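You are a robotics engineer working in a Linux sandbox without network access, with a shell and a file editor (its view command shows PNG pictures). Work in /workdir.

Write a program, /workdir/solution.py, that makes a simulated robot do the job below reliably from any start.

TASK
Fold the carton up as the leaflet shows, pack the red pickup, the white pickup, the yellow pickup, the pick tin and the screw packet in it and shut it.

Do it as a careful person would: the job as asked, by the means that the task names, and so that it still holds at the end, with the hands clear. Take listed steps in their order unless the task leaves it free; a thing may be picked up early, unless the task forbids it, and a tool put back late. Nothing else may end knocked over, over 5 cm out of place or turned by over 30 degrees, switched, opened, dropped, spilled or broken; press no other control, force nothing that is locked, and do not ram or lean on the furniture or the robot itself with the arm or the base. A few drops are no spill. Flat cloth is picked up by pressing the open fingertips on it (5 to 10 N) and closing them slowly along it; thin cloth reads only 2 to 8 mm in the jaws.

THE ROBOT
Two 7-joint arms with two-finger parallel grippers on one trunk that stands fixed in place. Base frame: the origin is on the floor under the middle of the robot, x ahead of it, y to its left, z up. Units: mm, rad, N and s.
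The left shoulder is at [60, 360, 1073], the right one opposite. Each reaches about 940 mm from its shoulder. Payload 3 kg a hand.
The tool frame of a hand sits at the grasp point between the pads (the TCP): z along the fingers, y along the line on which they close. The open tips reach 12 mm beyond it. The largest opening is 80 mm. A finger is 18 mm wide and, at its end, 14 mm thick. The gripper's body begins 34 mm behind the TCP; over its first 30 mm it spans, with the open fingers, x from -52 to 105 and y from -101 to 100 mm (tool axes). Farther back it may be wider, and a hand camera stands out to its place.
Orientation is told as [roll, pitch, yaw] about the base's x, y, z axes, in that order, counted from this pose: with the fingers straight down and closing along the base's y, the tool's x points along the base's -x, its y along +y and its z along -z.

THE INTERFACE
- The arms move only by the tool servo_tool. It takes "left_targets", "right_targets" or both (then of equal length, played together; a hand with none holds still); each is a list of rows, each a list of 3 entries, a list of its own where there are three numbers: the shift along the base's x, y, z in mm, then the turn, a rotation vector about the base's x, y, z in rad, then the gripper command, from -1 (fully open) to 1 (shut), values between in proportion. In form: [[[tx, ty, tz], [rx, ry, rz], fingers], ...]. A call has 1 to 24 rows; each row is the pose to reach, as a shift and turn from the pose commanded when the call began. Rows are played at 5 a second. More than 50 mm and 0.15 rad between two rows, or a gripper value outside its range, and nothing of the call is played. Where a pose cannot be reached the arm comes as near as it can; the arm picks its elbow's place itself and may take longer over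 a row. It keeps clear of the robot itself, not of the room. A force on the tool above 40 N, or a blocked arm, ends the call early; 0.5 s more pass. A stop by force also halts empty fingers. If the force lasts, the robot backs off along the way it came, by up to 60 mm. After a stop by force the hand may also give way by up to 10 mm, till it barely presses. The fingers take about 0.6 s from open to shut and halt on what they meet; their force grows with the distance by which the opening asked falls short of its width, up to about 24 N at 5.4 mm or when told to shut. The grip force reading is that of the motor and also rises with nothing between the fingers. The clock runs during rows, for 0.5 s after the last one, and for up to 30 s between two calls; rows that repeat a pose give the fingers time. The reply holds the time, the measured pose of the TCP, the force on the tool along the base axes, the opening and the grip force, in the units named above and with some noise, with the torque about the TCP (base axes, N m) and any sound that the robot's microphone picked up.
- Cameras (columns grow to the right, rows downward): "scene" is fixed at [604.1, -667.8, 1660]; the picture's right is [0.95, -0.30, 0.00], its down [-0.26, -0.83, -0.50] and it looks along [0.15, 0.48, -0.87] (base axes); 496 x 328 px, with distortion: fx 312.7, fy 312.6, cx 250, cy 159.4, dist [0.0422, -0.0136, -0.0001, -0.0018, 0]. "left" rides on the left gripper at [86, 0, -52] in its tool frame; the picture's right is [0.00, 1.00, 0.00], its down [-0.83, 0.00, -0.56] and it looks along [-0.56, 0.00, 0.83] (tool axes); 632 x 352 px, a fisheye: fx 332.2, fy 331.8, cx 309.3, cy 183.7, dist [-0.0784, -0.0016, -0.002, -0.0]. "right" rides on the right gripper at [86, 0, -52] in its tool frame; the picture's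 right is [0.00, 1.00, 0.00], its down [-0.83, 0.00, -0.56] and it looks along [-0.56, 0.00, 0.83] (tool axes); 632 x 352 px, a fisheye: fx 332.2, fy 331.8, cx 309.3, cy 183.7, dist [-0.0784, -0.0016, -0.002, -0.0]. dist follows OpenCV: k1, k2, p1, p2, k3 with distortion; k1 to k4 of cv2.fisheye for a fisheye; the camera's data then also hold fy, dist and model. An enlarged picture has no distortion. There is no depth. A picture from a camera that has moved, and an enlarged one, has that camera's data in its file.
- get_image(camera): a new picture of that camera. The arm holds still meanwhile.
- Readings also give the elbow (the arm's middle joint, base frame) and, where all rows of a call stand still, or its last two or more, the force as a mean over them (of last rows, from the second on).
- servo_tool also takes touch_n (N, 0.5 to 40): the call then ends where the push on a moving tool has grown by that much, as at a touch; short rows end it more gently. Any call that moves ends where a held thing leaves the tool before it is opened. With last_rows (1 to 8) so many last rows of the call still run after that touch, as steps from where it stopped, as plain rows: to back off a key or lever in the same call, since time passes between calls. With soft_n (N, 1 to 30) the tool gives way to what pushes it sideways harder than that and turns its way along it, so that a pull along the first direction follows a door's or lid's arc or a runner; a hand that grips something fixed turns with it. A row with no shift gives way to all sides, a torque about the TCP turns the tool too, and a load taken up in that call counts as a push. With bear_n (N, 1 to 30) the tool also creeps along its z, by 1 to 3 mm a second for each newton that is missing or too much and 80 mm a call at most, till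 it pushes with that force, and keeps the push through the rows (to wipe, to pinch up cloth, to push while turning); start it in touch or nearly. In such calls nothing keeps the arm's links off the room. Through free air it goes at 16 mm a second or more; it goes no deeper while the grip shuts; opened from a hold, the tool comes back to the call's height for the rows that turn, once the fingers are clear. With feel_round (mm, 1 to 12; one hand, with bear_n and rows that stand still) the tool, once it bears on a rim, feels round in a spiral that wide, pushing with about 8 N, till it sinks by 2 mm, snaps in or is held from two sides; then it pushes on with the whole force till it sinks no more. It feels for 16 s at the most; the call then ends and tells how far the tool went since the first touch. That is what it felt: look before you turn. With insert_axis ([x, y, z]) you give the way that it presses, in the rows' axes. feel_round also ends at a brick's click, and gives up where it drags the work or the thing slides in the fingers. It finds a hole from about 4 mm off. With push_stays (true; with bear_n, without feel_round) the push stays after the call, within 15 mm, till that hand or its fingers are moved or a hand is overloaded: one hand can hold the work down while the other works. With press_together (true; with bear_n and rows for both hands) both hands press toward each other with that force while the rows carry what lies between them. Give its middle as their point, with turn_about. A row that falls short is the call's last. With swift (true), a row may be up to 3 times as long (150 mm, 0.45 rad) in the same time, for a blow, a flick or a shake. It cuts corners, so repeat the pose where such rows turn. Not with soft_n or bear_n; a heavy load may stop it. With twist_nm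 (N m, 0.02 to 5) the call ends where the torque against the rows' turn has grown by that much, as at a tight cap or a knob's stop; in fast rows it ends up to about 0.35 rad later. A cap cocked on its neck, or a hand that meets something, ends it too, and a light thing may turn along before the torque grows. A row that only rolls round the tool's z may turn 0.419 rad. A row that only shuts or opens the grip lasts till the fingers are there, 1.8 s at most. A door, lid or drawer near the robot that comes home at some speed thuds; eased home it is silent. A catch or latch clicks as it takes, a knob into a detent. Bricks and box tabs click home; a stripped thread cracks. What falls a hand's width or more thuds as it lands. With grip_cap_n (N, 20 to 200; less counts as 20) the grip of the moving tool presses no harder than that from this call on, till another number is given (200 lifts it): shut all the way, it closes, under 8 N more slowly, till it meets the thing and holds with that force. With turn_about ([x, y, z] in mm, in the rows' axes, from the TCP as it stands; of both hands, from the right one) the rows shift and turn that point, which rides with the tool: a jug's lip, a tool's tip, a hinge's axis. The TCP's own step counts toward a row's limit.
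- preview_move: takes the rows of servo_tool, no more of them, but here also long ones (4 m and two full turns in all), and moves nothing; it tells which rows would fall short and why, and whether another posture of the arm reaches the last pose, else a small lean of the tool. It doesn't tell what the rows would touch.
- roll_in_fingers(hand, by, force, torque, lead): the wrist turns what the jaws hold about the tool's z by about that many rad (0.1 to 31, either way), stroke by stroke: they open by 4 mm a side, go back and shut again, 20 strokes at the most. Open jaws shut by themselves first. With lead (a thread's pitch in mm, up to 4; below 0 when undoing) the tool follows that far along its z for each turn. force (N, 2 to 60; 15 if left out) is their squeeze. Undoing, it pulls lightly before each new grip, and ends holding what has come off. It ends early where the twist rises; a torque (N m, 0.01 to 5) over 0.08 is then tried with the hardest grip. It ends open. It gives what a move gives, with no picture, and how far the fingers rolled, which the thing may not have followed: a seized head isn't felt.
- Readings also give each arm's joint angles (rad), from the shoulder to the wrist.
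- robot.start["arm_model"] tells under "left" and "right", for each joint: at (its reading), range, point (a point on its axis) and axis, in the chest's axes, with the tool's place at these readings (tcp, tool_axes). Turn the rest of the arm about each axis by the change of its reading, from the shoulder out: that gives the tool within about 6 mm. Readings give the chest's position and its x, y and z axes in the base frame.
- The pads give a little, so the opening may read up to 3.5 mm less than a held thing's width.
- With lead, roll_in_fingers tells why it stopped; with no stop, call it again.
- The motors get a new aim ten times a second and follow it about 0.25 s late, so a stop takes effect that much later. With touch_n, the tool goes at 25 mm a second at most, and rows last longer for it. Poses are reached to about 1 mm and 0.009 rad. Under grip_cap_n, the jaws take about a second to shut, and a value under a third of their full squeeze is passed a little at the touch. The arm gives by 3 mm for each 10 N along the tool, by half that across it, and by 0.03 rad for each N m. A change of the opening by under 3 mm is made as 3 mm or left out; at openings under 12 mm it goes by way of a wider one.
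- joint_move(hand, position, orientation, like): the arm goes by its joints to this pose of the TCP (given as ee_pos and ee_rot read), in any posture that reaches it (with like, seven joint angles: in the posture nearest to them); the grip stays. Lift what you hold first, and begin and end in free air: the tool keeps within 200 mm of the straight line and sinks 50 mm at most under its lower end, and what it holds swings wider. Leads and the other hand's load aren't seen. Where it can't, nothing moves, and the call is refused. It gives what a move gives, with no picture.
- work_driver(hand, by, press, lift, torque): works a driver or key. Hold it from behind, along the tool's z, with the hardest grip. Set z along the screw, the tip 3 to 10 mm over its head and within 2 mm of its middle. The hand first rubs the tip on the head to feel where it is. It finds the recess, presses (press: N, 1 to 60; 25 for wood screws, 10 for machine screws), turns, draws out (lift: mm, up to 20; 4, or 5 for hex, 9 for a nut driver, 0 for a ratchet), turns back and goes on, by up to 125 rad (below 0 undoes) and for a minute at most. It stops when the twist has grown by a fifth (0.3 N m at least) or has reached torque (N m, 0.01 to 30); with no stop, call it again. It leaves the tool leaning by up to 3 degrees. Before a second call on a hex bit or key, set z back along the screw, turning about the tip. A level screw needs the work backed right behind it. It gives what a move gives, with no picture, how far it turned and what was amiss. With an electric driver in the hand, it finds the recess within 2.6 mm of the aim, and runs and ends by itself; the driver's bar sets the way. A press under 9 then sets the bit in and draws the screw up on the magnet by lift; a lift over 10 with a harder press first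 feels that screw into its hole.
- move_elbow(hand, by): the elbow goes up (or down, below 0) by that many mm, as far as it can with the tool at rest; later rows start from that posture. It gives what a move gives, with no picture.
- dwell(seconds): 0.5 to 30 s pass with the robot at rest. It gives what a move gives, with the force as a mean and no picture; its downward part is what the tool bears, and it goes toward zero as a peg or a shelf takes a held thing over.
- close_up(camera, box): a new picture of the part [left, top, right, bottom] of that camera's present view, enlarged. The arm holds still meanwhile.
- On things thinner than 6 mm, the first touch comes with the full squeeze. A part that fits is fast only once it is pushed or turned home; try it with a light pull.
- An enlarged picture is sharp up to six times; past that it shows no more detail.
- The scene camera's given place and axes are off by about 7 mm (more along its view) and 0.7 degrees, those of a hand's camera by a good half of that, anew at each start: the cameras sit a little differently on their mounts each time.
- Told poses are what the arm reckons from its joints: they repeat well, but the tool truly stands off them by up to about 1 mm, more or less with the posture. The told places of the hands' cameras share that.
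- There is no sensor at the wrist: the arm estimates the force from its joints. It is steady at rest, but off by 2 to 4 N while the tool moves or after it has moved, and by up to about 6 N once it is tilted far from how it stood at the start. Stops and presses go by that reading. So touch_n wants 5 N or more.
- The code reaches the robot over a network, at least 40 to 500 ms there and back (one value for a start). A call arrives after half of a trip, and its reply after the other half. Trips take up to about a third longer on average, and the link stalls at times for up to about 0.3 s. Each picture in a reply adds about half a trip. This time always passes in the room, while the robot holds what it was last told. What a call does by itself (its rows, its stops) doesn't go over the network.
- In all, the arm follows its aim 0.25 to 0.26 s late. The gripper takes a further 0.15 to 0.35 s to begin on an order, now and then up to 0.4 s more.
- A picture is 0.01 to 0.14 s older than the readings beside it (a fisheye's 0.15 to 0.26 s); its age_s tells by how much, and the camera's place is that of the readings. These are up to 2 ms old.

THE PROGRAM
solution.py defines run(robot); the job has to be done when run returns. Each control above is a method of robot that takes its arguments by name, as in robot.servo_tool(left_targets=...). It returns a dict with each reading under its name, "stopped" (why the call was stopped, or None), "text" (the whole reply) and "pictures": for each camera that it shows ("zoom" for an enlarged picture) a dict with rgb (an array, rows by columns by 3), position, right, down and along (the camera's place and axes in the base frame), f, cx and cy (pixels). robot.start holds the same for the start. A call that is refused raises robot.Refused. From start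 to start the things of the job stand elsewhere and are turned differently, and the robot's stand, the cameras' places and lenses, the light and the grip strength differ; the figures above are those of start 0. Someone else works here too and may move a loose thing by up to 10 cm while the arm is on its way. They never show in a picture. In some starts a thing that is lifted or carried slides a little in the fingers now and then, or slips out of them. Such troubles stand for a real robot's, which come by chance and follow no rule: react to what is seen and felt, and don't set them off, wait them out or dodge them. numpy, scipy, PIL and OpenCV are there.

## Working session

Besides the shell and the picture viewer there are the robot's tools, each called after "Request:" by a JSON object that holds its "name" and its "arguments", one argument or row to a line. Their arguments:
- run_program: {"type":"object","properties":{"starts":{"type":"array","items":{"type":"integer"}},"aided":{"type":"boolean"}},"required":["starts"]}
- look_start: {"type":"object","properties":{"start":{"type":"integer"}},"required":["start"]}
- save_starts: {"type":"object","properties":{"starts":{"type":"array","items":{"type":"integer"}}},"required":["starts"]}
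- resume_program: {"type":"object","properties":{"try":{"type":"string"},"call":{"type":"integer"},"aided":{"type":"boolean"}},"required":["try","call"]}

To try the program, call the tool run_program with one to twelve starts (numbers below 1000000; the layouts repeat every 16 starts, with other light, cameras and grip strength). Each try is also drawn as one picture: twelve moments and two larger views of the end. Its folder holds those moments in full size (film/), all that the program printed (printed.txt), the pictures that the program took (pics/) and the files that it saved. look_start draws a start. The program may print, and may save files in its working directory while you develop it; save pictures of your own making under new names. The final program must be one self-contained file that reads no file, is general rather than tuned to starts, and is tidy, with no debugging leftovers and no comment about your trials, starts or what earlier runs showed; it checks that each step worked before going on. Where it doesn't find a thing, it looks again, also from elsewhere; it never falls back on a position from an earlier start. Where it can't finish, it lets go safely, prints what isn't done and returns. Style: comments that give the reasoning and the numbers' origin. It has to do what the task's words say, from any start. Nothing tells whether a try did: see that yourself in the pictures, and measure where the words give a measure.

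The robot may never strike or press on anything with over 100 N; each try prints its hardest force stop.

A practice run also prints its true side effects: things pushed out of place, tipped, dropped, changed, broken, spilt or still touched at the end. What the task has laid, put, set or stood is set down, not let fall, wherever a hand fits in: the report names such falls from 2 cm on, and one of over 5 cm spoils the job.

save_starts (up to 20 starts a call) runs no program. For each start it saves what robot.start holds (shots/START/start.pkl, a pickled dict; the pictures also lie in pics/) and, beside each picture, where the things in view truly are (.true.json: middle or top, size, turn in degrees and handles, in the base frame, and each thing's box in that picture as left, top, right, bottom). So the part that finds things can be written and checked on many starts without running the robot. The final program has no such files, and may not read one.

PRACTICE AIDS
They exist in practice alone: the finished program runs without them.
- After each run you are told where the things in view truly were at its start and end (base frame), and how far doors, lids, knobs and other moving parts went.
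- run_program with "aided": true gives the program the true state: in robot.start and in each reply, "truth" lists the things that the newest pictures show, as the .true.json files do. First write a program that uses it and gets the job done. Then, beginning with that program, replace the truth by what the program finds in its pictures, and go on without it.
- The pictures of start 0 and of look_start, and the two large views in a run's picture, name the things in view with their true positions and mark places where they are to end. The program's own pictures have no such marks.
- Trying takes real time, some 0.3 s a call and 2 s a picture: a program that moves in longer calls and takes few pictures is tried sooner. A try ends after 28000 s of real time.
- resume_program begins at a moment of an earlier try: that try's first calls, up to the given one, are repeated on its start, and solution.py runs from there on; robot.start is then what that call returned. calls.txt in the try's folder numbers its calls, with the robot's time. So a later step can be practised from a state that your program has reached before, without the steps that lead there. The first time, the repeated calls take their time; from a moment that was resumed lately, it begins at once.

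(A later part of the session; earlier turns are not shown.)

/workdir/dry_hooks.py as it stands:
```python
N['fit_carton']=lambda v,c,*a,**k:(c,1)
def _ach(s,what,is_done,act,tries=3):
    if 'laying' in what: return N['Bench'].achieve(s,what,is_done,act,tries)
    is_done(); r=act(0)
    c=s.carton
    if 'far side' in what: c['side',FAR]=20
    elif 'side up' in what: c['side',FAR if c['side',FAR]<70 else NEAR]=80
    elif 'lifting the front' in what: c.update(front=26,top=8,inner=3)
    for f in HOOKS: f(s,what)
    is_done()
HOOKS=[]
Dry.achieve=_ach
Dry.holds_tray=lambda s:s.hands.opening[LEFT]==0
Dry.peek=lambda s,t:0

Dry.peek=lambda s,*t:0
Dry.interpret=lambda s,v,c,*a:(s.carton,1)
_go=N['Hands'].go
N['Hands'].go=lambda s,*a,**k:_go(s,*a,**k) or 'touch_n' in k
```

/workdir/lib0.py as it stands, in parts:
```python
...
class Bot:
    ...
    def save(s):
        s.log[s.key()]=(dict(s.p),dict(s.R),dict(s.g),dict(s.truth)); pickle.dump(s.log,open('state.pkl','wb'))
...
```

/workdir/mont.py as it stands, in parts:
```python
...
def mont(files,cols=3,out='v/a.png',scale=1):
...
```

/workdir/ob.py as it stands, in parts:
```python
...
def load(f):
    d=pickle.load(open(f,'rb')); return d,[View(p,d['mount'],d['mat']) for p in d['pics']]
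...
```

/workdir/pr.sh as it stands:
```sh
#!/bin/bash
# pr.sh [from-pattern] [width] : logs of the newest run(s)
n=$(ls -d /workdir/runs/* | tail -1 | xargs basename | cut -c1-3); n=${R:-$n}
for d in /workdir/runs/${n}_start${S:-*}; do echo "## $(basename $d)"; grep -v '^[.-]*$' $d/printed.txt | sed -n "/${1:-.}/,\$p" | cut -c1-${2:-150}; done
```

```bash
cd /workdir; R=081 S=5 ./pr.sh "== pack" 170 | grep -v wound | head -50; for s in 2 4 12; do R=081 S=$s ./pr.sh "fold_front" 170 | grep -v wound | sed -n 1,24p; done
```

```text
## 081_start5
== pack call 312 t713
  see318 l q0.78 628 -129 -1.0 err -1.3 0.9 0.0 BA24/24
  thing324 pick tin 657 176 -90 r624 q0.93 in 24 306 err 0.7 0.2 0 z757 tilt0
   foot 8.9 e[-0 0 0] F[0 -0 2] w67 d 1 -1 -0
  see332 l q0.46 630 -128 -1.1 err 1.4 1.7 -0.1
   down e[-0 0 0] F[1 1 1] w44 d 9 -160 -11
  thing338 pick tin 657 -183 -90 r808 q0.72 in 28 -54 err 1.4 -2.3 0 z762 tilt52
  thing341 screw packet 631 101 -117 r627 q0.88 in -4 230 err 1.2 1.2 -2 z757 tilt0
   foot 8.6 e[-0 0 0] F[1 0 2] w56 d 9 -160 -11
   down e[0 0 0] F[-0 0 1] w36 d 9 -160 -11
   RETRY the carton is not where it was, nor near there
  thing362 screw packet 631 101 -117 r627 q0.89 in -4 230 err 0.2 1.2 -2 z757 tilt0
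   foot 8.7 e[-0 0 0] F[-0 0 1] w56 d 9 -160 -11
   down e[0 0 0] F[0 -1 1] w36 d 9 -160 -11
   RETRY the carton is not where it was, nor near there
  thing383 screw packet 631 101 -117 r627 q0.88 in -4 230 err 0.2 1.2 -1 z757 tilt0
   foot 8.6 e[-0 -0 0] F[-0 0 3] w56 d 9 -160 -11
   down e[-0 -1 0] F[-0 -2 2] w35 d 9 -160 -11
   RETRY the carton is not where it was, nor near there
  thing404 screw packet 631 101 -117 r627 q0.89 in -4 230 err 0.2 1.2 0 z757 tilt0
   foot 8.7 e[-0 0 0] F[-1 1 1] w56 d 9 -160 -11
   down e[0 -0 0] F[1 1 2] w35 d 9 -160 -11
   RETRY the carton is not where it was, nor near there
  thing425 screw packet 631 101 -117 r627 q0.89 in -4 230 err 0.2 1.2 -1 z757 tilt0
   foot 8.6 e[0 0 0] F[-0 0 1] w56 d 9 -160 -11
   down e[-0 -0 0] F[0 1 2] w35 d 9 -160 -11
   RETRY the carton is not where it was, nor near there
  thing446 screw packet 631 101 -117 r627 q0.89 in -4 230 err 0.2 1.2 0 z757 tilt0
   foot 8.4 e[-1 0 0] F[0 0 2] w56 d 9 -160 -11
   down e[0 -0 0] F[-1 -0 2] w35 d 9 -160 -11
   RETRY the carton is not where it was, nor near there
  thing467 screw packet 631 101 -117 r627 q0.88 in -4 230 err 0.2 1.2 0 z757 tilt0
   foot 8.7 e[-0 -0 0] F[0 1 2] w56 d 9 -160 -11
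   down e[0 0 0] F[-0 0 2] w35 d 9 -160 -11
   RETRY the carton is not where it was, nor near there
  thing488 screw packet 631 101 -117 r627 q0.89 in -4 230 err 0.2 1.2 0 z757 tilt0
TROUBLE packing the screw packet (the carton is not where it was, nor near there)
## 081_start2
== fold_front call 141 t324
  see150 l q0.83 593 -193 -0.9 err -0.1 -1.5 0.1 FR1/-1 TO-3/-0 IN-2/1 Sn81/81 Sf84/82
  see157 l q0.79 593 -194 -0.9 err -0.2 -1.6 0.1 FR30/32 TO4/1 IN1/1 Sn79/78 Sf82/81
   curl e[-0 1 -0] F[-1 4 -2] w40 FR94 TO12 IN10 Sn78 Sf79 FEn106 FEf112 d 0 2 -0
   77 e[-0 -2 4] F[-2 1 5] w40 FR94 TO28 IN13 Sn78 Sf79 FEn106 FEf111 d 0 2 -0
   66 e[-0 -3 5] F[-2 -1 6] w40 FR92 TO43 IN13 Sn78 Sf79 FEn102 FEf100 d 0 2 -0
   57 e[-0 -3 5] F[-2 -0 6] w40 FR87 TO64 IN14 Sn78 Sf82 FEn100 FEf97 d 0 2 -0
   49 e[-0 -2 7] F[-2 -0 10] w40 FR84 TO75 IN14 Sn78 Sf85 FEn98 FEf95 d 0 2 -0
   pivot e[-0 -0 2] F[0 4 4] w40 FR90 TO79 IN9 Sn87 Sf87 FEn98 FEf97 d 0 -0 1
   43 e[0 -1 6] F[-3 6 12] w39 FR91 TO82 IN16 Sn89 Sf89 FEn99 FEf98 d 0 -0 -0
   35 e[0 -1 3] F[-2 3 8] w40 FR91 TO98 IN19 Sn90 Sf90 FEn93 FEf93 d 0 -1 -0
   28 e[1 -1 3] F[-2 1 6] w33 FR91 TO98 IN31 Sn90 Sf90 FEn92 FEf92 d 0 2 -0
   STOP stopped in row 3 (left hand): the held thing left the tool; the commanded pose is now the measured one
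   22 e[-0 -1 2] F[-2 0 2] w28 FR90 TO97 IN49 Sn90 Sf90 FEn90 FEf90 d -1 1 -0
   14 e[0 0 1] F[-2 2 4] w29 FR90 TO98 IN54 Sn90 Sf90 FEn90 FEf90 d -1 3 -0
   shut e[-0 -2 3] F[-3 -1 4] w22 FR89 TO93 IN68 Sn90 Sf90 FEn90 FEf90 d -1 5 -0
   rock -7 e[0 -0 2] F[-2 1 6] w13 FR90 TO70 IN102 Sn88 Sf88 FEn91 FEf91 d -1 2 -0
   rock 5 e[1 0 2] F[-3 0 5] w9 FR90 TO72 IN109 Sn88 Sf88 FEn90 FEf90 d 0 1 -0
   NOTE heard: click, click
   press e[1 0 11] F[-8 5 22] w9 FR90 TO80 IN100 Sn89 Sf89 FEn90 FEf90 d 0 1 -0
   press more e[1 -1 13] F[-6 6 23] w13 FR91 TO88 IN91 Sn89 Sf89 FEn90 FEf90 d 0 -0 -0
  see183 l q0.90 592 -194 -0.5 err -0.5 -1.0 0.5 FR80/89 TO95/88 IN93/91
== fold_back call 183 t416
## 081_start4
== fold_front call 140 t303
  see149 l q0.75 595 -179 -2.1 err -0.2 0.1 -0.1 FR1/-0 TO-3/-0 IN-2/1 Sn82/81 Sf84/82
  see156 l q0.77 595 -179 -2.1 err -1.5 0.4 -0.1 FR30/32 TO5/1 IN-1/1 Sn80/77 Sf81/80
   curl e[0 1 0] F[-1 3 3] w40 FR94 TO11 IN9 Sn77 Sf78 FEn104 FEf106 d 1 -0 0
   77 e[0 -1 4] F[-2 2 6] w40 FR94 TO24 IN13 Sn77 Sf78 FEn105 FEf108 d 1 -0 0
   66 e[0 -2 5] F[-3 0 7] w40 FR93 TO41 IN13 Sn77 Sf77 FEn103 FEf102 d 1 -0 0
   57 e[1 -2 5] F[-3 -1 7] w40 FR88 TO61 IN14 Sn77 Sf81 FEn102 FEf100 d 1 -0 0
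   49 e[0 -2 8] F[-3 0 11] w40 FR86 TO73 IN13 Sn77 Sf84 FEn100 FEf99 d 1 -0 0
   pivot e[1 -1 2] F[-1 0 5] w40 FR90 TO78 IN10 Sn87 Sf87 FEn102 FEf102 d 0 -2 1
   43 e[1 -1 7] F[-2 2 12] w39 FR91 TO84 IN13 Sn89 Sf89 FEn101 FEf101 d 0 -2 1
   35 e[0 -1 4] F[-2 0 6] w40 FR91 TO99 IN21 Sn91 Sf92 FEn94 FEf94 d 0 -2 1
   28 e[1 -1 4] F[-0 -2 6] w33 FR91 TO99 IN31 Sn91 Sf92 FEn93 FEf93 d 0 1 0
   22 e[1 -0 3] F[-1 2 7] w27 FR91 TO99 IN45 Sn91 Sf91 FEn92 FEf92 d -1 2 0
   14 e[1 0 3] F[0 1 7] w27 FR90 TO98 IN53 Sn91 Sf91 FEn91 FEf91 d -1 2 0
   shut e[1 -3 5] F[-2 -3 8] w21 FR89 TO94 IN66 Sn90 Sf90 FEn90 FEf90 d -1 3 0
   rock -7 e[1 -2 5] F[-4 0 11] w14 FR90 TO73 IN98 Sn88 Sf88 FEn90 FEf90 d -1 1 0
   rock 5 e[1 -0 4] F[-1 1 7] w9 FR90 TO72 IN108 Sn88 Sf88 FEn90 FEf90 d 0 -0 0
   press e[1 -1 13] F[-9 7 26] w9 FR90 TO78 IN103 Sn89 Sf89 FEn90 FEf90 d 0 -0 0
   NOTE heard: click, click
   press more e[1 -3 13] F[-6 5 27] w14 FR90 TO88 IN91 Sn89 Sf89 FEn90 FEf90 d 0 -0 0
  see181 l q0.87 594 -177 -1.9 err -1.3 1.3 0.1 FR79/89 TO95/89 IN93/90
== fold_back call 181 t388
  see185 l q0.76 594 -176 -2.1 err -1.1 1.7 -0.1 BA1/0
## 081_start12
== fold_front call 131 t278
  see140 l q0.75 593 -219 -2.2 err -0.5 -0.6 -0.2 FR0/-1 TO-2/-0 IN-2/1 Sn82/81 Sf85/82
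  see147 l q0.77 591 -218 -2.1 err -1.7 0.1 -0.1 FR30/32 TO3/1 IN1/1 Sn81/78 Sf82/80
   curl e[-0 2 0] F[-1 4 2] w40 FR94 TO11 IN9 Sn78 Sf78 FEn104 FEf107 d 2 -0 0
   77 e[-0 0 4] F[1 0 10] w40 FR94 TO24 IN13 Sn78 Sf78 FEn105 FEf107 d 2 -0 0
   66 e[-0 -1 5] F[0 -2 10] w40 FR93 TO40 IN13 Sn78 Sf78 FEn103 FEf102 d 2 -0 0
   57 e[-1 -2 6] F[1 -2 12] w40 FR89 TO58 IN13 Sn78 Sf81 FEn102 FEf101 d 2 -0 0
   49 e[-0 -2 8] F[-3 -2 13] w40 FR87 TO71 IN13 Sn78 Sf84 FEn102 FEf100 d 2 -0 0
   pivot e[-0 -0 3] F[3 -1 6] w40 FR90 TO75 IN11 Sn86 Sf86 FEn104 FEf104 d 1 -2 1
   43 e[-0 -1 7] F[-2 0 16] w40 FR91 TO81 IN13 Sn89 Sf89 FEn105 FEf105 d 1 -2 1
   35 e[0 -1 13] F[-7 7 26] w39 FR91 TO80 IN19 Sn89 Sf89 FEn105 FEf105 d 1 -2 1
   28 e[0 -2 4] F[-3 -2 10] w33 FR90 TO98 IN33 Sn91 Sf91 FEn91 FEf92 d 1 -2 1
   22 e[1 -1 5] F[-3 -0 11] w27 FR90 TO98 IN44 Sn91 Sf91 FEn90 FEf91 d 1 1 1
   14 e[-0 0 3] F[-0 0 9] w27 FR90 TO98 IN53 Sn91 Sf91 FEn90 FEf90 d 1 2 1
   shut e[-0 -2 4] F[0 -2 9] w20 FR89 TO86 IN78 Sn89 Sf89 FEn90 FEf90 d 1 3 0
   rock -7 e[-0 0 3] F[0 -0 7] w10 FR90 TO70 IN109 Sn88 Sf88 FEn90 FEf90 d 1 -0 0
   press e[0 -0 12] F[-7 6 25] w9 FR90 TO79 IN101 Sn89 Sf89 FEn90 FEf90 d 1 -0 0
   NOTE heard: click, click
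   press more e[0 -2 13] F[-5 2 24] w13 FR90 TO88 IN91 Sn89 Sf89 FEn90 FEf90 d 1 -0 0
  see171 l q0.85 590 -216 -2.1 err -2.2 0.8 -0.1 FR79/89 TO95/88 IN93/91
== fold_back call 171 t360
  see175 l q0.78 590 -216 -2.4 err -1.8 1.2 -0.4 BA1/0
  see181 r q0.64 627 -130 -0.3 err -1.5 -0.4 -0.3 BEn83/84
```

```bash
cd /workdir; sed -n 322,340p runs/081_start5/calls.txt | cut -c1-220; ls runs/081_start5/pics | sed -n '/^3[23]/p' | head -30; cat mont.py; R=081 S=4 ./pr.sh "== pack" 170 | grep -v wound | head -40
```

```text
322 731.8 s servo_tool
323 732.9 s servo_tool
324 733.0 s get_image
325 734.8 s servo_tool
326 737.6 s servo_tool
327 740.8 s servo_tool
328 742.3 s servo_tool
329 744.4 s servo_tool
330 745.6 s servo_tool
331 746.7 s servo_tool
332 746.9 s get_image
333 749.6 s servo_tool
334 750.8 s servo_tool
335 753.9 s servo_tool
336 756.2 s servo_tool
337 757.3 s servo_tool
338 757.4 s get_image
339 760.0 s servo_tool
340 761.1 s servo_tool
330_right.json
330_right.png
334_right.json
334_right.png
import sys,glob,numpy as np,cv2
from PIL import Image
def mont(files,cols=3,out='v/a.png',scale=1):
    ims=[np.array(Image.open(f).convert('RGB')) for f in files]
    H=max(i.shape[0] for i in ims); W=max(i.shape[1] for i in ims)
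    o=[]
    for f,i in zip(files,ims):
        z=np.zeros((H,W,3),np.uint8); z[:i.shape[0],:i.shape[1]]=i; cv2.putText(z,f.split('/')[-1][:-4],(4,14),0,.5,(255,0,0),1); o.append(z)
    cols=min(cols,len(o))
    while len(o)%cols: o.append(o[0]*0)
    m=np.vstack([np.hstack(o[i:i+cols]) for i in range(0,len(o),cols)])
    if scale!=1: m=cv2.resize(m,None,fx=scale,fy=scale,interpolation=cv2.INTER_AREA)
    Image.fromarray(m).save(out)
if __name__=='__main__':
    run=sys.argv[1] if len(sys.argv)>1 and sys.argv[1]!='-' else sorted(glob.glob('runs/*'))[-1]
    if not run.startswith('runs'): run=glob.glob(f'runs/{int(run):03d}_*')[0]
    pat=sys.argv[2] if len(sys.argv)>2 else '*'
    fs=[f for f in sorted(glob.glob(f'{run}/pics/{pat}.png')) if '/000_' not in f]
    if len(sys.argv)>3: fs=eval('fs['+sys.argv[3]+']')
    print(run,len(fs)); mont(fs,cols=int(sys.argv[4]) if len(sys.argv)>4 else (2 if len(fs)<5 else 3),scale=float(sys.argv[5]) if len(sys.argv)>5 else (1 if len(fs)<5 else .8))
## 081_start4
== pack call 313 t678
  see319 l q0.62 630 -128 -0.2 err -0.0 1.8 -0.2 BA24/23
  thing325 pick tin 630 213 -90 r588 q0.91 in -1 341 err -0.2 0.2 0 z757 tilt0
   foot 9.0 e[1 0 0] F[-3 1 1] w67 d 0 -2 0
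  see333 l q0.42 631 -128 -0.3 err 0.5 2.0 -0.3
   down e[0 0 0] F[-1 2 2] w46 d -1 -2 0
  thing339 pick tin 657 -175 -90 r802 q0.85 in 26 -47 err -0.2 3.8 0 z751 tilt0
  thing342 screw packet 652 137 -81 r633 q0.86 in 20 265 err 0.3 0.7 -1 z757 tilt0
   foot 8.9 e[-0 0 0] F[-1 1 2] w56 d -1 -2 0
  see350 l q0.46 631 -128 -0.3 err 0.9 1.9 -0.3
   down e[1 -0 0] F[-1 2 1] w35 d -1 -2 0
  thing356 screw packet 588 -174 -90 r751 q0.94 in -43 -46 err -1.4 4.2 0 z751 tilt0
  thing359 yellow pickup 714 189 -72 r676 q0.90 in 81 318 err -0.2 1.2 0 z758 tilt0
   foot 8.9 e[0 1 0] F[-0 2 3] w38 d -4 -2 0
  see367 l q0.60 628 -128 -0.6 err 0.9 1.6 -0.6
   down e[1 -0 0] F[-2 0 2] w18 d -1 -2 1
  thing373 yellow pickup 663 -105 -90 r762 q0.86 in 35 23 err -0.9 2.7 1 z752 tilt0
  thing376 white pickup 768 209 -78 r724 q0.90 in 136 339 err -0.2 -3.3 1 z758 tilt0
   foot 8.8 e[0 0 0] F[-1 2 -0] w38 d -1 -2 1
  see384 l q0.56 628 -128 -0.6 err 0.7 1.9 -0.6
   down e[0 0 0] F[-0 1 1] w18 d -1 -2 1
  thing390 white pickup 623 -102 -90 r728 q0.88 in -5 26 err -1.0 1.4 1 z752 tilt0
  thing393 red pickup 822 236 -72 r772 q0.92 in 190 366 err -0.2 0.7 -2 z758 tilt0
   foot 8.6 e[1 1 0] F[-2 2 2] w38 d -1 -2 1
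   STOP stopped in row 10 (left hand): the held thing left the tool; the commanded pose is now the measured one
  see402 l q0.73 628 -128 -0.7 err 1.0 1.6 -0.7
   RETRY it slipped out of the fingers
  thing410 red pickup 709 102 -84 r699 q0.92 in 79 231 err 0.3 2.2 1 z757 tilt12
   foot 8.7 e[1 -1 0] F[-2 0 2] w37 d -1 -2 1
  see418 l q0.66 627 -128 -0.7 err 0.5 2.1 -0.7
   down e[0 -1 0] F[-2 2 0] w18 d -0 -2 1
  thing424 red pickup 583 -104 -90 r699 q0.91 in -45 23 err -0.2 4.1 1 z752 tilt0
== shut call 424 t869
  see428 l q0.62 627 -129 -0.6 err 0.0 1.3 -0.6 BA28/34
   peek437 q0.85 back 32 lid 0 / e[0 0 0] F[-0 2 -1] w80 BA33 LI-1 FL57 Wn98 Wf98 d 2 1 -0
   steady e[-0 -0 5] F[-5 2 11] w80 BA33 LI-1 FL57 Wn98 Wf98 d 2 1 -0
   raised e[0 0 0] F[-3 -1 -1] w76 BA91 LI18 FL57 Wn98 Wf98 d 2 -0 -0
   47 e[0 -0 0] F[-3 -0 -0] w76 BA91 LI41 FL57 Wn98 Wf98 d 2 -0 -0
   22 e[1 0 0] F[-3 1 1] w76 BA91 LI65 FL57 Wn98 Wf98 d 2 3 -0
```

```bash
cd /workdir; ls runs/081_start5 | head -40 | tr '\n' ' '; ls runs/081_start5/film; python - <<'E'
import pickle,numpy as np
from PIL import Image
a=pickle.load(open('runs/081_start5/obs0332.pkl','rb'))['pics'][0]['rgb']
b=pickle.load(open('runs/081_start4/obs0333.pkl','rb'))['pics'][0]['rgb']
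c=pickle.load(open('runs/081_start5/it338.pkl','rb'))['pic']['rgb']
d=pickle.load(open('runs/081_start4/obs0367.pkl','rb'))['pics'][0]['rgb']
Image.fromarray(np.vstack([np.hstack([a,b]),np.hstack([c,d])])).save('v/a.png')
E
```

```text
calls.txt ckpt.pkl done.pkl film film.png it324.pkl it338.pkl it341.pkl it362.pkl it383.pkl it404.pkl it425.pkl it446.pkl it467.pkl it488.pkl obs0020.pkl obs0025.pkl obs0030.pkl obs0035.pkl obs0050.pkl obs0056.pkl obs0064.pkl obs0071.pkl obs0080.pkl obs0087.pkl obs0090.pkl obs0097.pkl obs0100.pkl obs0107.pkl obs0115.pkl obs0122.pkl obs0125.pkl obs0132.pkl obs0135.pkl obs0148.pkl obs0155.pkl obs0180.pkl obs0184.pkl obs0190.pkl obs0196.pkl 00_0s.png
01_37s.png
02_82s.png
03_122s.png
04_177s.png
05_250s.png
06_313s.png
07_432s.png
08_598s.png
09_741s.png
10_869s.png
11_994s.png
```

View /workdir/v/a.png

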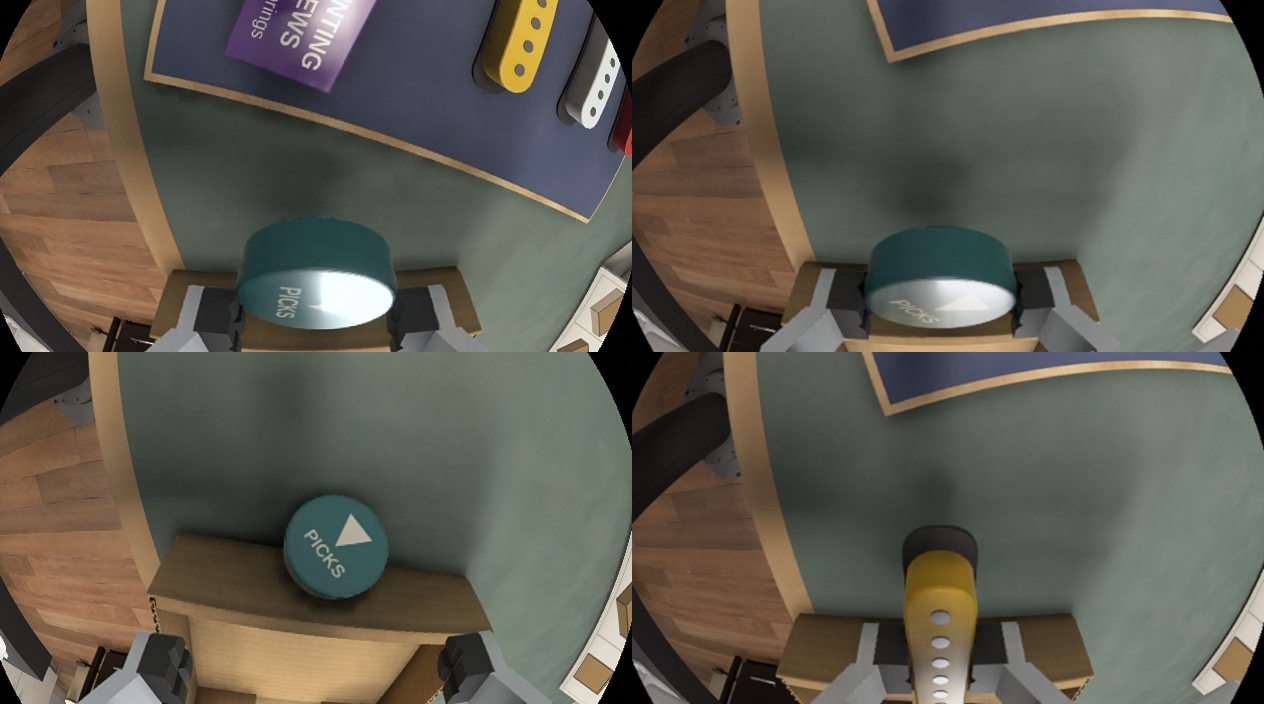

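```bash
cd /workdir; ls shots | tr '\n' ' '; ls shots/1 shots/1/pics; python - <<'E'
import json,glob
f=glob.glob('shots/1/**/*scene*.true.json',recursive=True)[0]
T=json.load(open(f))
T=T if isinstance(T,list) else T.get('things',T)
for t in T:
    print({k:v for k,v in t.items() if k not in('box',)} if not t['name'].startswith('carton ') else t['name'])
E
grep -h "front .* room" runs/*/printed.txt | sort | uniq | cut -c1-60 | head -5; for d in runs/0[67]* runs/08*; do l=$(grep -h "front .* room" $d/printed.txt | cut -c1-50); [ -n "$l" ] && echo "$(basename $d | cut -d_ -f2) $l"; done | sort -u -k1,1 ; cat dr | head -60
```

```text
0 1 10 11 12 13 14 15 2 3 4 5 6 7 8 9 shots/1:
pics
start.pkl

shots/1/pics:
000_left.json
000_left.png
000_left.true.json
000_right.json
000_right.png
000_right.true.json
000_scene.json
000_scene.png
000_scene.true.json
{'name': 'carton', 'centre': [738.0, -274.0, 741.0], 'size': [173.0, 173.0, 3.0], 'yaw': 164.0, 'tilt': 0, 'foot_top_z': [740.0, 743.0]}
{'name': 'red pickup', 'centre': [874.0, 105.0, 758.0], 'size': [80.0, 20.0, 17.0], 'yaw': -84.0, 'tilt': 0, 'foot_top_z': [749.0, 766.0]}
carton inside
{'name': 'white pickup', 'centre': [816.0, 95.0, 758.0], 'size': [80.0, 20.0, 17.0], 'yaw': -93.0, 'tilt': 0, 'foot_top_z': [749.0, 766.0]}
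{'name': 'yellow pickup', 'centre': [759.0, 86.0, 758.0], 'size': [80.0, 20.0, 17.0], 'yaw': -86.0, 'tilt': 0, 'foot_top_z': [749.0, 766.0]}
{'name': 'pick tin', 'centre': [683.0, 130.0, 757.0], 'size': [47.0, 47.0, 16.0], 'yaw': -78.0, 'tilt': 0, 'foot_top_z': [749.0, 765.0]}
{'name': 'screw packet', 'centre': [686.0, 50.0, 757.0], 'size': [52.0, 36.0, 16.0], 'yaw': -94.0, 'tilt': 0, 'foot_top_z': [749.0, 765.0]}
carton right side
carton right back ear
{'name': 'grey t-shirt', 'centre': [765.0, 306.0, 781.0], 'corners': [[750.0, 193.0, 769.0], [905.0, 304.0, 742.0], [770.0, 425.0, 747.0], [625.0, 348.0, 752.0]], 'top_z': 881.0, 'own_corners': [[629.0, 350.0, 742.0], [765.0, 324.0, 741.0], [679.0, 229.0, 743.0], [695.0, 384.0, 741.0]], 'lies_open': 0.13, 'neck': [904.0, 297.0, 749.0]}
carton right front ear
carton back wall
carton front wall
{'name': 'packing board', 'centre': [769.0, 92.0, 744.0], 'size': [170.0, 280.0, 9.0], 'yaw': -88.0, 'tilt': 0, 'foot_top_z': [740.0, 749.0]}
carton right lid wing
carton wall top
   z 739.37 front 580 -0.3 room 4 [0.6, -0.5, 7.9, -0.1, 0.4
   z 739.94 front 529 0.0 room 121 [2.1, 1.1, -5.5, -0.3, 0.
   z 739.97 front 529 0.2 room 117 [2.0, 0.9, -5.6, -0.3, 0.
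   z 740.07 front 530 0.1 room 118 [1.8, 3.2, -4.7, -0.2, -0
   z 740.07 front 530 0.2 room 118 [1.7, 3.3, -4.7, -0.2, -0
start0    z 740.37 front 531 -0.3 room 23 [1.5, 5.5, -3.1
start1    z 739.37 front 580 -0.3 room 4 [0.6, -0.5, 7.9,
start10    z 740.37 front 533 -0.3 room 15 [1.8, 2.0, 8.5,
start12    z 740.47 front 531 -0.1 room 21 [-5.9, 2.1, -0.
start15    z 740.27 front 534 -0.6 room -69 [-2.7, -0.8, -
start2    z 740.07 front 530 0.2 room 118 [1.7, 3.3, -4.7
start3    z 739.94 front 529 0.0 room 121 [2.1, 1.1, -5.5
start4    z 740.07 front 532 -0.1 room 80 [-1.7, 0.9, 4.4
start5    z 740.40 front 532 -0.4 room 20 [1.4, 0.4, -3.5
start6    z 740.07 front 531 0.0 room 62 [3.3, -0.8, -1.8
#!/bin/bash
# dr Class "stages" "x y yaw room"...
c=$1; st=$2; shift 2; i=0; for a in "$@"; do python dry2.py $c "$st" $a > /tmp/dr$i 2>&1 & i=$((i+1)); done; wait; for k in $(seq 0 $((i-1))); do cat /tmp/dr$k; done
```

```bash
cd /workdir; cat dry2.py; python - <<'E'
import json,glob
for s in range(16):
    D={}
    for f in glob.glob(f'shots/{s}/pics/*.true.json'):
        T=json.load(open(f)); T=T if isinstance(T,list) else T.get('things',T)
        for t in T: D[t['name']]=t
    c=D['carton']; b=D.get('packing board')
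    oth=[(n,[round(v) for v in t.get('centre',[])]) for n,t in D.items() if not n.startswith('carton') and n not in('packing board','red pickup','white pickup','yellow pickup','pick tin','screw packet')]
    print(s,c['centre'][:2],round((c['yaw'])%360-180),'board',b['centre'][:2],b['yaw'],oth)
E
```

```text
"""dry2.py CLASS "stages" x y yaw room : kinematic dry run of the new program (vision returns what is expected)"""
import sys,glob,pickle,numpy as np
import coll,kin
src=''.join(open(f).read() for f in sorted(glob.glob('/workdir/src/[a-x]_*.py'))); N={}; exec(compile(src,'sol','exec'),N); globals().update(N)
S=pickle.load(open('/workdir/shots/15/start.pkl','rb')); K={LEFT:kin.KL,RIGHT:kin.KR}
class Mock:
    class Refused(Exception): pass
    def __init__(s):
        s.p={h:vec(*S[h+'_ee_pos']) for h in K}; s.R={h:DOWN_AXES for h in K}; s.g={h:-1 for h in K}; s.q={h:np.array(S[h+'_joint angles']) for h in K}; s.t=0; s.n=0; s.start=s.rep(); s.said=set()
    def rep(s):
        r={'clock':s.t,'stopped':None,'text':'','pictures':S['pictures']}
        for h in K: r.update({h+'_ee_pos':list(s.p[h]),h+'_ee_rot':list(kin.rpy_of(s.R[h])),h+'_grip_width':40*(1-s.g[h]),h+'_contact_force':[0,0,0],h+'_joint angles':list(s.q[h])})
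        return r
    def say(s,kind,msg):
        import traceback
        w=[f.name for f in traceback.extract_stack() if f.filename=='sol' and f.name not in('go','together','achieve','<lambda>','view_from')]; k=(kind,tuple(w[-3:]))
        if k not in s.said: s.said.add(k); print(' ','/'.join(w[-3:]),kind,msg)
    def servo_tool(s,**kw):
        s.n+=1; rows={h:kw[h+'_targets'] for h in K if h+'_targets' in kw}; p0,R0=dict(s.p),dict(s.R); worst=(99,); err=0; n=len(next(iter(rows.values()))); assert 0<n<=24
        for i in range(n):
            for h in rows:
                d,a,s.g[h]=rows[h][i]; p,R=p0[h]+d,kin.rv(a)@R0[h]; assert np.linalg.norm(p-s.p[h])<50 and np.linalg.norm(between(s.R[h],R))<.15; s.p[h],s.R[h]=p,R
                s.q[h],e=K[h].ik(p,R,s.q[h],12)
                m=np.minimum(s.q[h]-K[h].rng[:,0],K[h].rng[:,1]-s.q[h])
                if (m.min()<.12 or s.q[h][3]<.75) and e<1.5: s.say('limit',f'{h} q{m.argmin()+1 if m.min()<.12 else 4} {p.round()} {yaw_and_lean(h,R).round()} {s.q[h].round(1)}')
                if e>err: err,eh=e,(h,p.round(),yaw_and_lean(h,R).round(),s.q[h].round(1))
            if i%3==0 or i==n-1: worst=min(worst,coll.clear(s.q[LEFT],40*(1-s.g[LEFT]),s.q[RIGHT],40*(1-s.g[RIGHT])))
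        s.t+=n*.2+.8
        if err>1.5: s.say('short',f'{err:.0f} {eh}')
        if worst[0]<int(__import__('os').environ.get('CL',22)): s.say('clear',f'{worst} L{s.p[LEFT].round()} R{s.p[RIGHT].round()}')
        return s.rep()
    def joint_move(s,hand,position,orientation,like):
        s.q[hand],e=K[hand].ik(s.p[hand],s.R[hand],np.array(like),40); print('   elbow',hand,np.round(like,1),s.q[hand].round(1),round(e,1)); return s.rep()
    def __getattr__(s,n): return lambda **kw:s.rep()
class Dry(N[sys.argv[1]]):
    def report(s,*a,**k): pass
    def view(s,h): return None
    def observe(s,hand,point,angles,*a,**k): s.view_from(hand,s.carton.place(*point),s.axes(*angles))
exec(open('/workdir/dry_hooks.py').read())
m=Mock(); j=Dry(m); x,y,yaw,room=map(float,sys.argv[3:7]); j.carton=Carton.flat(x,y,740,yaw); j.front=Carton.flat(531,0,740,0); j.room=room
j.hands.lag=lambda h:vec(0,0,10)
j.park(LEFT)
for n in sys.argv[2].split():
    if n=='tray': j.carton.update({k:89 for k in CREASES if k not in('back','lid','flap') and k[0]!='wing'}); continue
    if n=='lid': j.carton.update({'back':36,'flap':56}); continue
    getattr(j,n)()
print('dry',m.n,'calls',round(m.t),'s',[round(v) for v in j.on_table()])Traceback (most recent call last):
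  File "<stdin>", line 9, in <module>
TypeError: 'NoneType' object is not subscriptable
```

```bash
cd /workdir; python - <<'E'
import mont
mont.mont([f'shots/{s}/pics/000_scene.png' for s in range(16)],cols=4,scale=.8)
E
```

```text
(no output)
```

View /workdir/v/a.png

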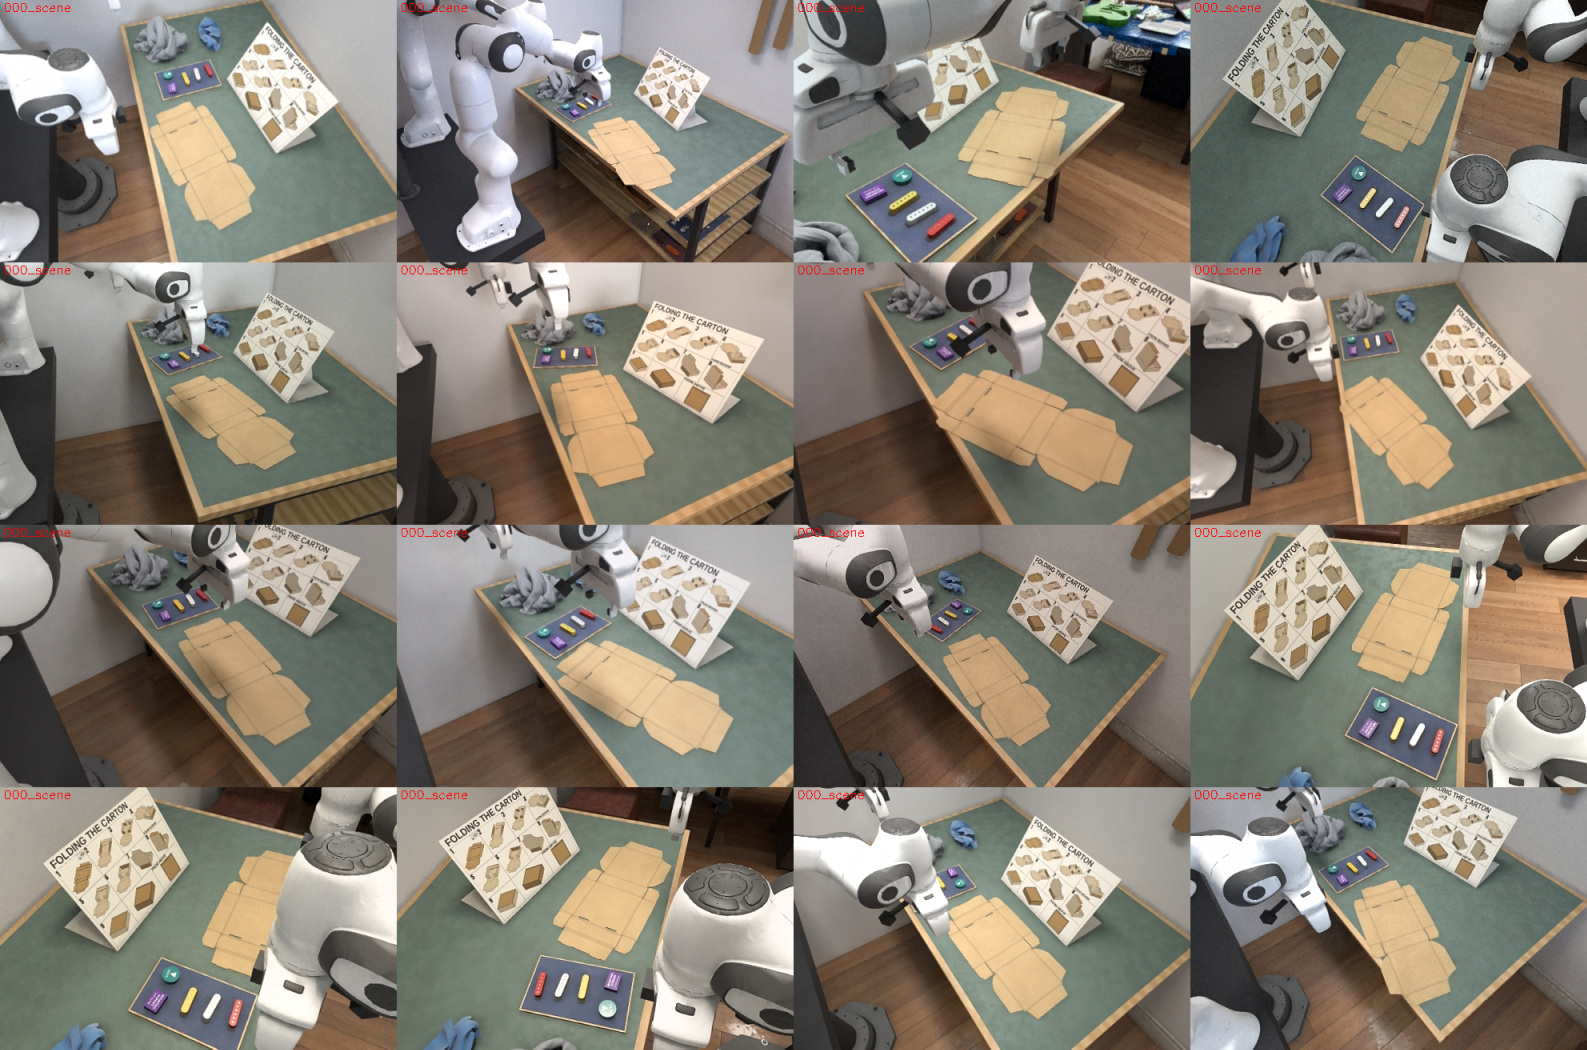

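```bash
cd /workdir; python - <<'E'
import json,glob,pickle,numpy as np,cv2
for s in range(16):
    D={}
    for f in glob.glob(f'shots/{s}/pics/*.true.json'):
        T=json.load(open(f)); T=T if isinstance(T,list) else T.get('things',T)
        for t in T: D[t['name']]=t
    c=D['carton']; b=D.get('packing board') or {'centre':[0,0],'yaw':0}
    S=pickle.load(open(f'shots/{s}/start.pkl','rb')); P=S['pictures']['scene']
    # green extent along y=-20..-600 : first x where the mat begins
    xs,ys=np.meshgrid(np.arange(440,760,2.),np.arange(-650,300,10.)); G=np.stack([xs,ys,xs*0+740],-1)-P['position']
    L=G@np.array([P['right'],P['down'],P['along']]).T
    px,_=cv2.projectPoints(L.reshape(-1,3),np.zeros(3),np.zeros(3),np.array([[P['f'],0,P['cx']],[0,P['fy'],P['cy']],[0,0,1]]),np.array(P['dist']))
    px=px.reshape(L.shape[0],-1,2).astype(np.float32); I=cv2.remap(P['rgb'],px[...,0],px[...,1],1).astype(float)
    g=(I[...,1]>I[...,0]+6)&(I[...,1]>I[...,2]-3); g=cv2.morphologyEx(g.astype(np.uint8),cv2.MORPH_OPEN,np.ones((3,7)))
    first=[440+2*r.argmax()-24 for r in g if r.any()]
    print(s,c['centre'][:2],round((c['yaw'])%360-180),'board',b['centre'][:2],b['yaw'],'front~',np.percentile(first,[15,30]).round(),'chest',S['chest position'])
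E
cat dry_hooks.py
```

```text
0 [710.0, -218.0] 11 board [0, 0] 0 front~ [528. 530.] chest [-0.1, 0.0, 1073.1]
1 [738.0, -274.0] -16 board [769.0, 92.0] -88.0 front~ [594. 594.] chest [-0.0, -0.0, 1073.1]
2 [692.0, -173.0] 22 board [715.0, 204.0] 86.0 front~ [540. 542.] chest [-0.2, 0.1, 1073.0]
3 [742.0, -175.0] -7 board [722.0, 209.0] 73.0 front~ [528. 528.] chest [-0.1, -0.0, 1073.0]
4 [731.0, -166.0] 16 board [0, 0] 0 front~ [530. 530.] chest [-0.0, -0.1, 1073.0]
5 [711.0, -220.0] -8 board [724.0, 110.0] -109.0 front~ [606. 606.] chest [-0.0, -0.0, 1073.0]
6 [697.0, -191.0] 30 board [0, 0] 0 front~ [546. 580.] chest [-0.0, -0.1, 1073.0]
7 [696.0, -274.0] 26 board [0, 0] 0 front~ [534. 536.] chest [0.1, 0.1, 1073.0]
8 [721.0, -164.0] -7 board [0, 0] 0 front~ [540. 540.] chest [-0.1, -0.0, 1072.9]
9 [722.0, -211.0] 18 board [720.0, 85.0] -78.0 front~ [524. 526.] chest [-0.0, 0.2, 1073.0]
10 [724.0, -227.0] -10 board [795.0, 118.0] 101.0 front~ [526. 528.] chest [0.1, -0.0, 1073.0]
11 [758.0, -253.0] -15 board [713.0, 104.0] 73.0 front~ [526. 526.] chest [-0.0, -0.0, 1073.1]
12 [715.0, -216.0] 2 board [0, 0] 0 front~ [597. 620.] chest [0.1, 0.1, 1073.1]
13 [736.0, -213.0] -10 board [728.0, 98.0] -85.0 front~ [516. 518.] chest [-0.1, -0.1, 1073.1]
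14 [752.0, -220.0] 1 board [700.0, 108.0] 86.0 front~ [518. 518.] chest [0.0, 0.1, 1073.2]
15 [699.0, -320.0] -17 board [724.0, 13.0] -90.0 front~ [548. 550.] chest [0.0, -0.3, 1073.1]
N['fit_carton']=lambda v,c,*a,**k:(c,1)
def _ach(s,what,is_done,act,tries=3):
    if 'laying' in what: return N['Bench'].achieve(s,what,is_done,act,tries)
    is_done(); r=act(0)
    c=s.carton
    if 'far side' in what: c['side',FAR]=20
    elif 'side up' in what: c['side',FAR if c['side',FAR]<70 else NEAR]=80
    elif 'lifting the front' in what: c.update(front=26,top=8,inner=3)
    for f in HOOKS: f(s,what)
    is_done()
HOOKS=[]
Dry.achieve=_ach
Dry.holds_tray=lambda s:s.hands.opening[LEFT]==0
Dry.peek=lambda s,t:0

Dry.peek=lambda s,*t:0
Dry.interpret=lambda s,v,c,*a:(s.carton,1)
_go=N['Hands'].go
N['Hands'].go=lambda s,*a,**k:_go(s,*a,**k) or 'touch_n' in k
```

```bash
cd /workdir; sed -i 's/j.front=Carton.flat(531,0,740,0)/j.front=Carton.flat(float((sys.argv+[531])[7]),0,740,0)/' dry2.py; python - <<'E'
import json,glob
for s in range(16):
    D={}
    for f in glob.glob(f'shots/{s}/pics/*.true.json'):
        T=json.load(open(f)); T=T if isinstance(T,list) else T.get('things',T)
        for t in T: D[t['name']]=t
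    print(s,[(n[:9],[round(v) for v in t.get('centre',[])][:2]) for n,t in sorted(D.items()) if not n.startswith('carton ') and n not in('packing board','white pickup','yellow pickup','pick tin')])
E
CL=0 ./dr Try "calibrate_left fold_sides fold_ears stand_sides fold_front tray fold_back start_wings fold_wings fold_flap" "642 -213 0 4 580" "642 -250 0 -30 580" | cut -c1-170
```

```text
0 [('carton', [710, -218]), ('grey t-sh', [715, 356]), ('red picku', [886, 119]), ('screw pac', [698, 64])]
1 [('carton', [738, -274]), ('grey t-sh', [765, 306]), ('red picku', [874, 105]), ('screw pac', [686, 50])]
2 [('carton', [692, -173]), ('grey t-sh', [715, 456]), ('red picku', [610, 202]), ('screw pac', [803, 238])]
3 [('carton', [742, -175]), ('grey t-sh', [715, 456]), ('red picku', [619, 231]), ('screw pac', [815, 222])]
4 [('carton', [731, -166]), ('red picku', [822, 235]), ('screw pac', [652, 136])]
5 [('carton', [711, -220]), ('grey t-sh', [715, 356]), ('red picku', [826, 85]), ('screw pac', [630, 100])]
6 [('carton', [697, -191]), ('red picku', [822, 212]), ('screw pac', [653, 113])]
7 [('carton', [696, -274]), ('grey t-sh', [715, 356]), ('red picku', [820, 141]), ('screw pac', [629, 95])]
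8 [('carton', [721, -164]), ('grey t-sh', [715, 456]), ('red picku', [840, 157]), ('screw pac', [645, 133])]
9 [('carton', [722, -211]), ('grey t-sh', [715, 356]), ('red picku', [820, 116]), ('screw pac', [644, 28])]
10 [('carton', [724, -227]), ('grey t-sh', [715, 356]), ('red picku', [694, 89]), ('screw pac', [871, 173])]
11 [('carton', [758, -253]), ('grey t-sh', [715, 356]), ('red picku', [610, 125]), ('screw pac', [806, 117])]
12 [('carton', [715, -216]), ('red picku', [678, 94]), ('screw pac', [868, 143])]
13 [('carton', [736, -213]), ('grey t-sh', [715, 356]), ('red picku', [832, 117]), ('screw pac', [647, 51])]
14 [('carton', [752, -220]), ('grey t-sh', [715, 356]), ('red picku', [594, 105]), ('screw pac', [787, 142])]
15 [('carton', [699, -320]), ('grey t-sh', [715, 306]), ('red picku', [829, 22]), ('screw pac', [639, -26])]
   elbow right [-0.6  0.9  0.7  1.9 -0.9  0.8 -0.9] [ 0.   0.4  0.1  2.1  0.2  0.4 -1.6] 0.0
  fold_front/roll_front clear (-3, 'wrist', 'wrist') L[ 631. -143.  834.] R[ 674. -257.  744.]
  fold_front/roll_front/lift_off clear (-30, 'wrist', 'wrist') L[ 630. -176.  812.] R[ 674. -257.  764.]
dry 193 calls 559 s [98, -130, 0]
  calibrate_left/travel limit left q4 [ 662. -160.  950.] [ 0. 10. 10.] [0.6 1.1 0.1 0.6 0.2 1.4 0.6]
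  fold_ears/fold_ear/travel limit left q4 [ 770. -120.  840.] [-225.  -12.   13.] [ 0.5  1.3  0.1  0.7 -0.   0.9 -3.4]
  fold_ears/fold_ear/travel short 3 ('left', array([ 770., -120.,  776.]), array([-225.,  -12.,   13.]), array([ 0.6,  1.6,  0.1,  0.4, -0. ,  0.9, -3.4]))
  fold_ears/fold_ear limit left q4 [ 763. -119.  776.] [-225.  -12.   13.] [ 0.6  1.6  0.1  0.3 -0.   1.  -3.4]
  fold_ears/fold_ear short 154 ('left', array([ 702., -127.,  780.]), array([-225.,  -12.,   13.]), array([ 0.7,  1.7,  0.1,  0.1, -0. ,  1.4, -3.3]))
  stands/look_held/travel short 375 ('left', array([ 642., -100.,  890.]), array([-90.,   0.,   5.]), array([ 0.7,  1.7,  0.1,  0.1, -0.1,  2.2, -0.9]))
  look_held/press/travel short 396 ('left', array([642., -87., 873.]), array([-90.,   0.,  13.]), array([ 0.7,  1.7,  0.1,  0.1,  0.1,  2.3, -0.9]))
  stands/look_held/press short 269 ('left', array([642., -93., 762.]), array([-90.,   0.,  13.]), array([ 0.7,  1.7,  0.1,  0.1,  0.1,  2. , -0.9]))
  started/look_held/lift_off short 366 ('left', array([639., -91., 842.]), array([-90.,   0.,  13.]), array([ 0.7,  1.7,  0.1,  0.1,  0.1,  2.2, -0.9]))
  started/look_held/travel short 375 ('left', array([ 642., -100.,  890.]), array([-90.,   0.,   5.]), array([ 0.7,  1.7,  0.1,  0.1, -0.1,  2.2, -0.9]))
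   elbow right [-0.7  0.9  0.7  1.9 -0.9  0.8 -0.9] [-0.   0.4  0.1  2.1  0.2  0.4 -1.7] 0.0
  fold_front/start_front/travel short 511 ('left', array([511., -70., 840.]), array([-90., -40.,   0.]), array([ 1.1,  1.7,  0.1,  0.1, -1. ,  2.3, -1.4]))
  fold_front/start_front/travel clear (-15, 'wrist', 'wrist') L[511. -70. 716.] R[ 674. -294.  744.]
  fold_front/start_front short 489 ('left', array([519., -70., 716.]), array([-90., -40.,   0.]), array([ 1.2,  1.7,  0.1,  0.1, -1. ,  2.1, -1.4]))
  started/look_held/travel clear (-10, 'wrist', 'wrist') L[ 642. -100.  890.] R[ 674. -294.  744.]
  fold_front/roll_front/travel short 471 ('left', array([631., -52., 870.]), array([-90., -11.,  10.]), array([ 0.7,  1.7,  0.1,  0.1, -0.2,  2.5, -1.1]))
  fold_front/roll_front short 422 ('left', array([631., -57., 801.]), array([-90., -11.,  10.]), array([ 0.7,  1.7,  0.1,  0.1, -0.1,  2.3, -1.1]))
  fold_front/roll_front clear (-34, 'wrist', 'wrist') L[ 631. -151.  848.] R[ 674. -294.  744.]
  fold_front/roll_front/lift_off clear (-81, 'wrist', 'wrist') L[ 630. -213.  812.] R[ 674. -294.  764.]
  fold_front/latched/travel short 375 ('left', array([ 642., -100.,  890.]), array([-90.,   0.,   5.]), array([ 0.7,  1.7,  0.1,  0.1, -0.1,  2.2, -1. ]))
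  square/take_tray/travel short 375 ('left', array([ 642., -100.,  890.]), array([-90.,   0.,   5.]), array([ 0.7,  1.7,  0.1,  0.1, -0.1,  2.2, -1. ]))
  fold_back/square/take_tray short 184 ('left', array([ 642., -166.,  807.]), array([-0., -8.,  0.]), array([ 0.8,  1.7,  0.1,  0.1, -0.2,  1.6,  0.7]))
  square/take_tray/slide_tray short 270 ('left', array([678., -52., 784.]), array([-0., -8.,  0.]), array([ 0.7,  1.7,  0.1,  0.1, -0.2,  2. ,  0.5]))
  fold_back/lid_part_stands/slide_tray short 271 ('left', array([678., -52., 784.]), array([-0., -8.,  0.]), array([ 0.7,  1.7,  0.1,  0.1, -0.2,  2. ,  0.5]))
  fold_back/raise_back short 386 ('left', array([678., -36., 783.]), array([ 1., -8., 20.]), array([0.6, 1.7, 0.1, 0.1, 0.1, 2.2, 0.6]))
  start_wings/lid_part_stands/slide_tray short 260 ('left', array([682., -56., 784.]), array([-3., -8.,  0.]), array([ 0.7,  1.7,  0.1,  0.1, -0.2,  1.9,  0.5]))
  fold_wings/lid_part_stands/slide_tray short 253 ('left', array([649., -86., 784.]), array([20., -8., -3.]), array([ 0.8,  1.7,  0.1,  0.1, -0.2,  1.9,  0.9]))
  fold_flap/lid_part_stands/slide_tray short 271 ('left', array([678., -52., 784.]), array([-0., -8.,  0.]), array([ 0.7,  1.7,  0.1,  0.1, -0.2,  2. ,  0.5]))
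  fold_flap/raise_back short 386 ('left', array([678., -36., 783.]), array([ 1., -8., 20.]), array([0.6, 1.7, 0.1, 0.1, 0.1, 2.2, 0.6]))
dry 193 calls 559 s [98, -135, 0]
```

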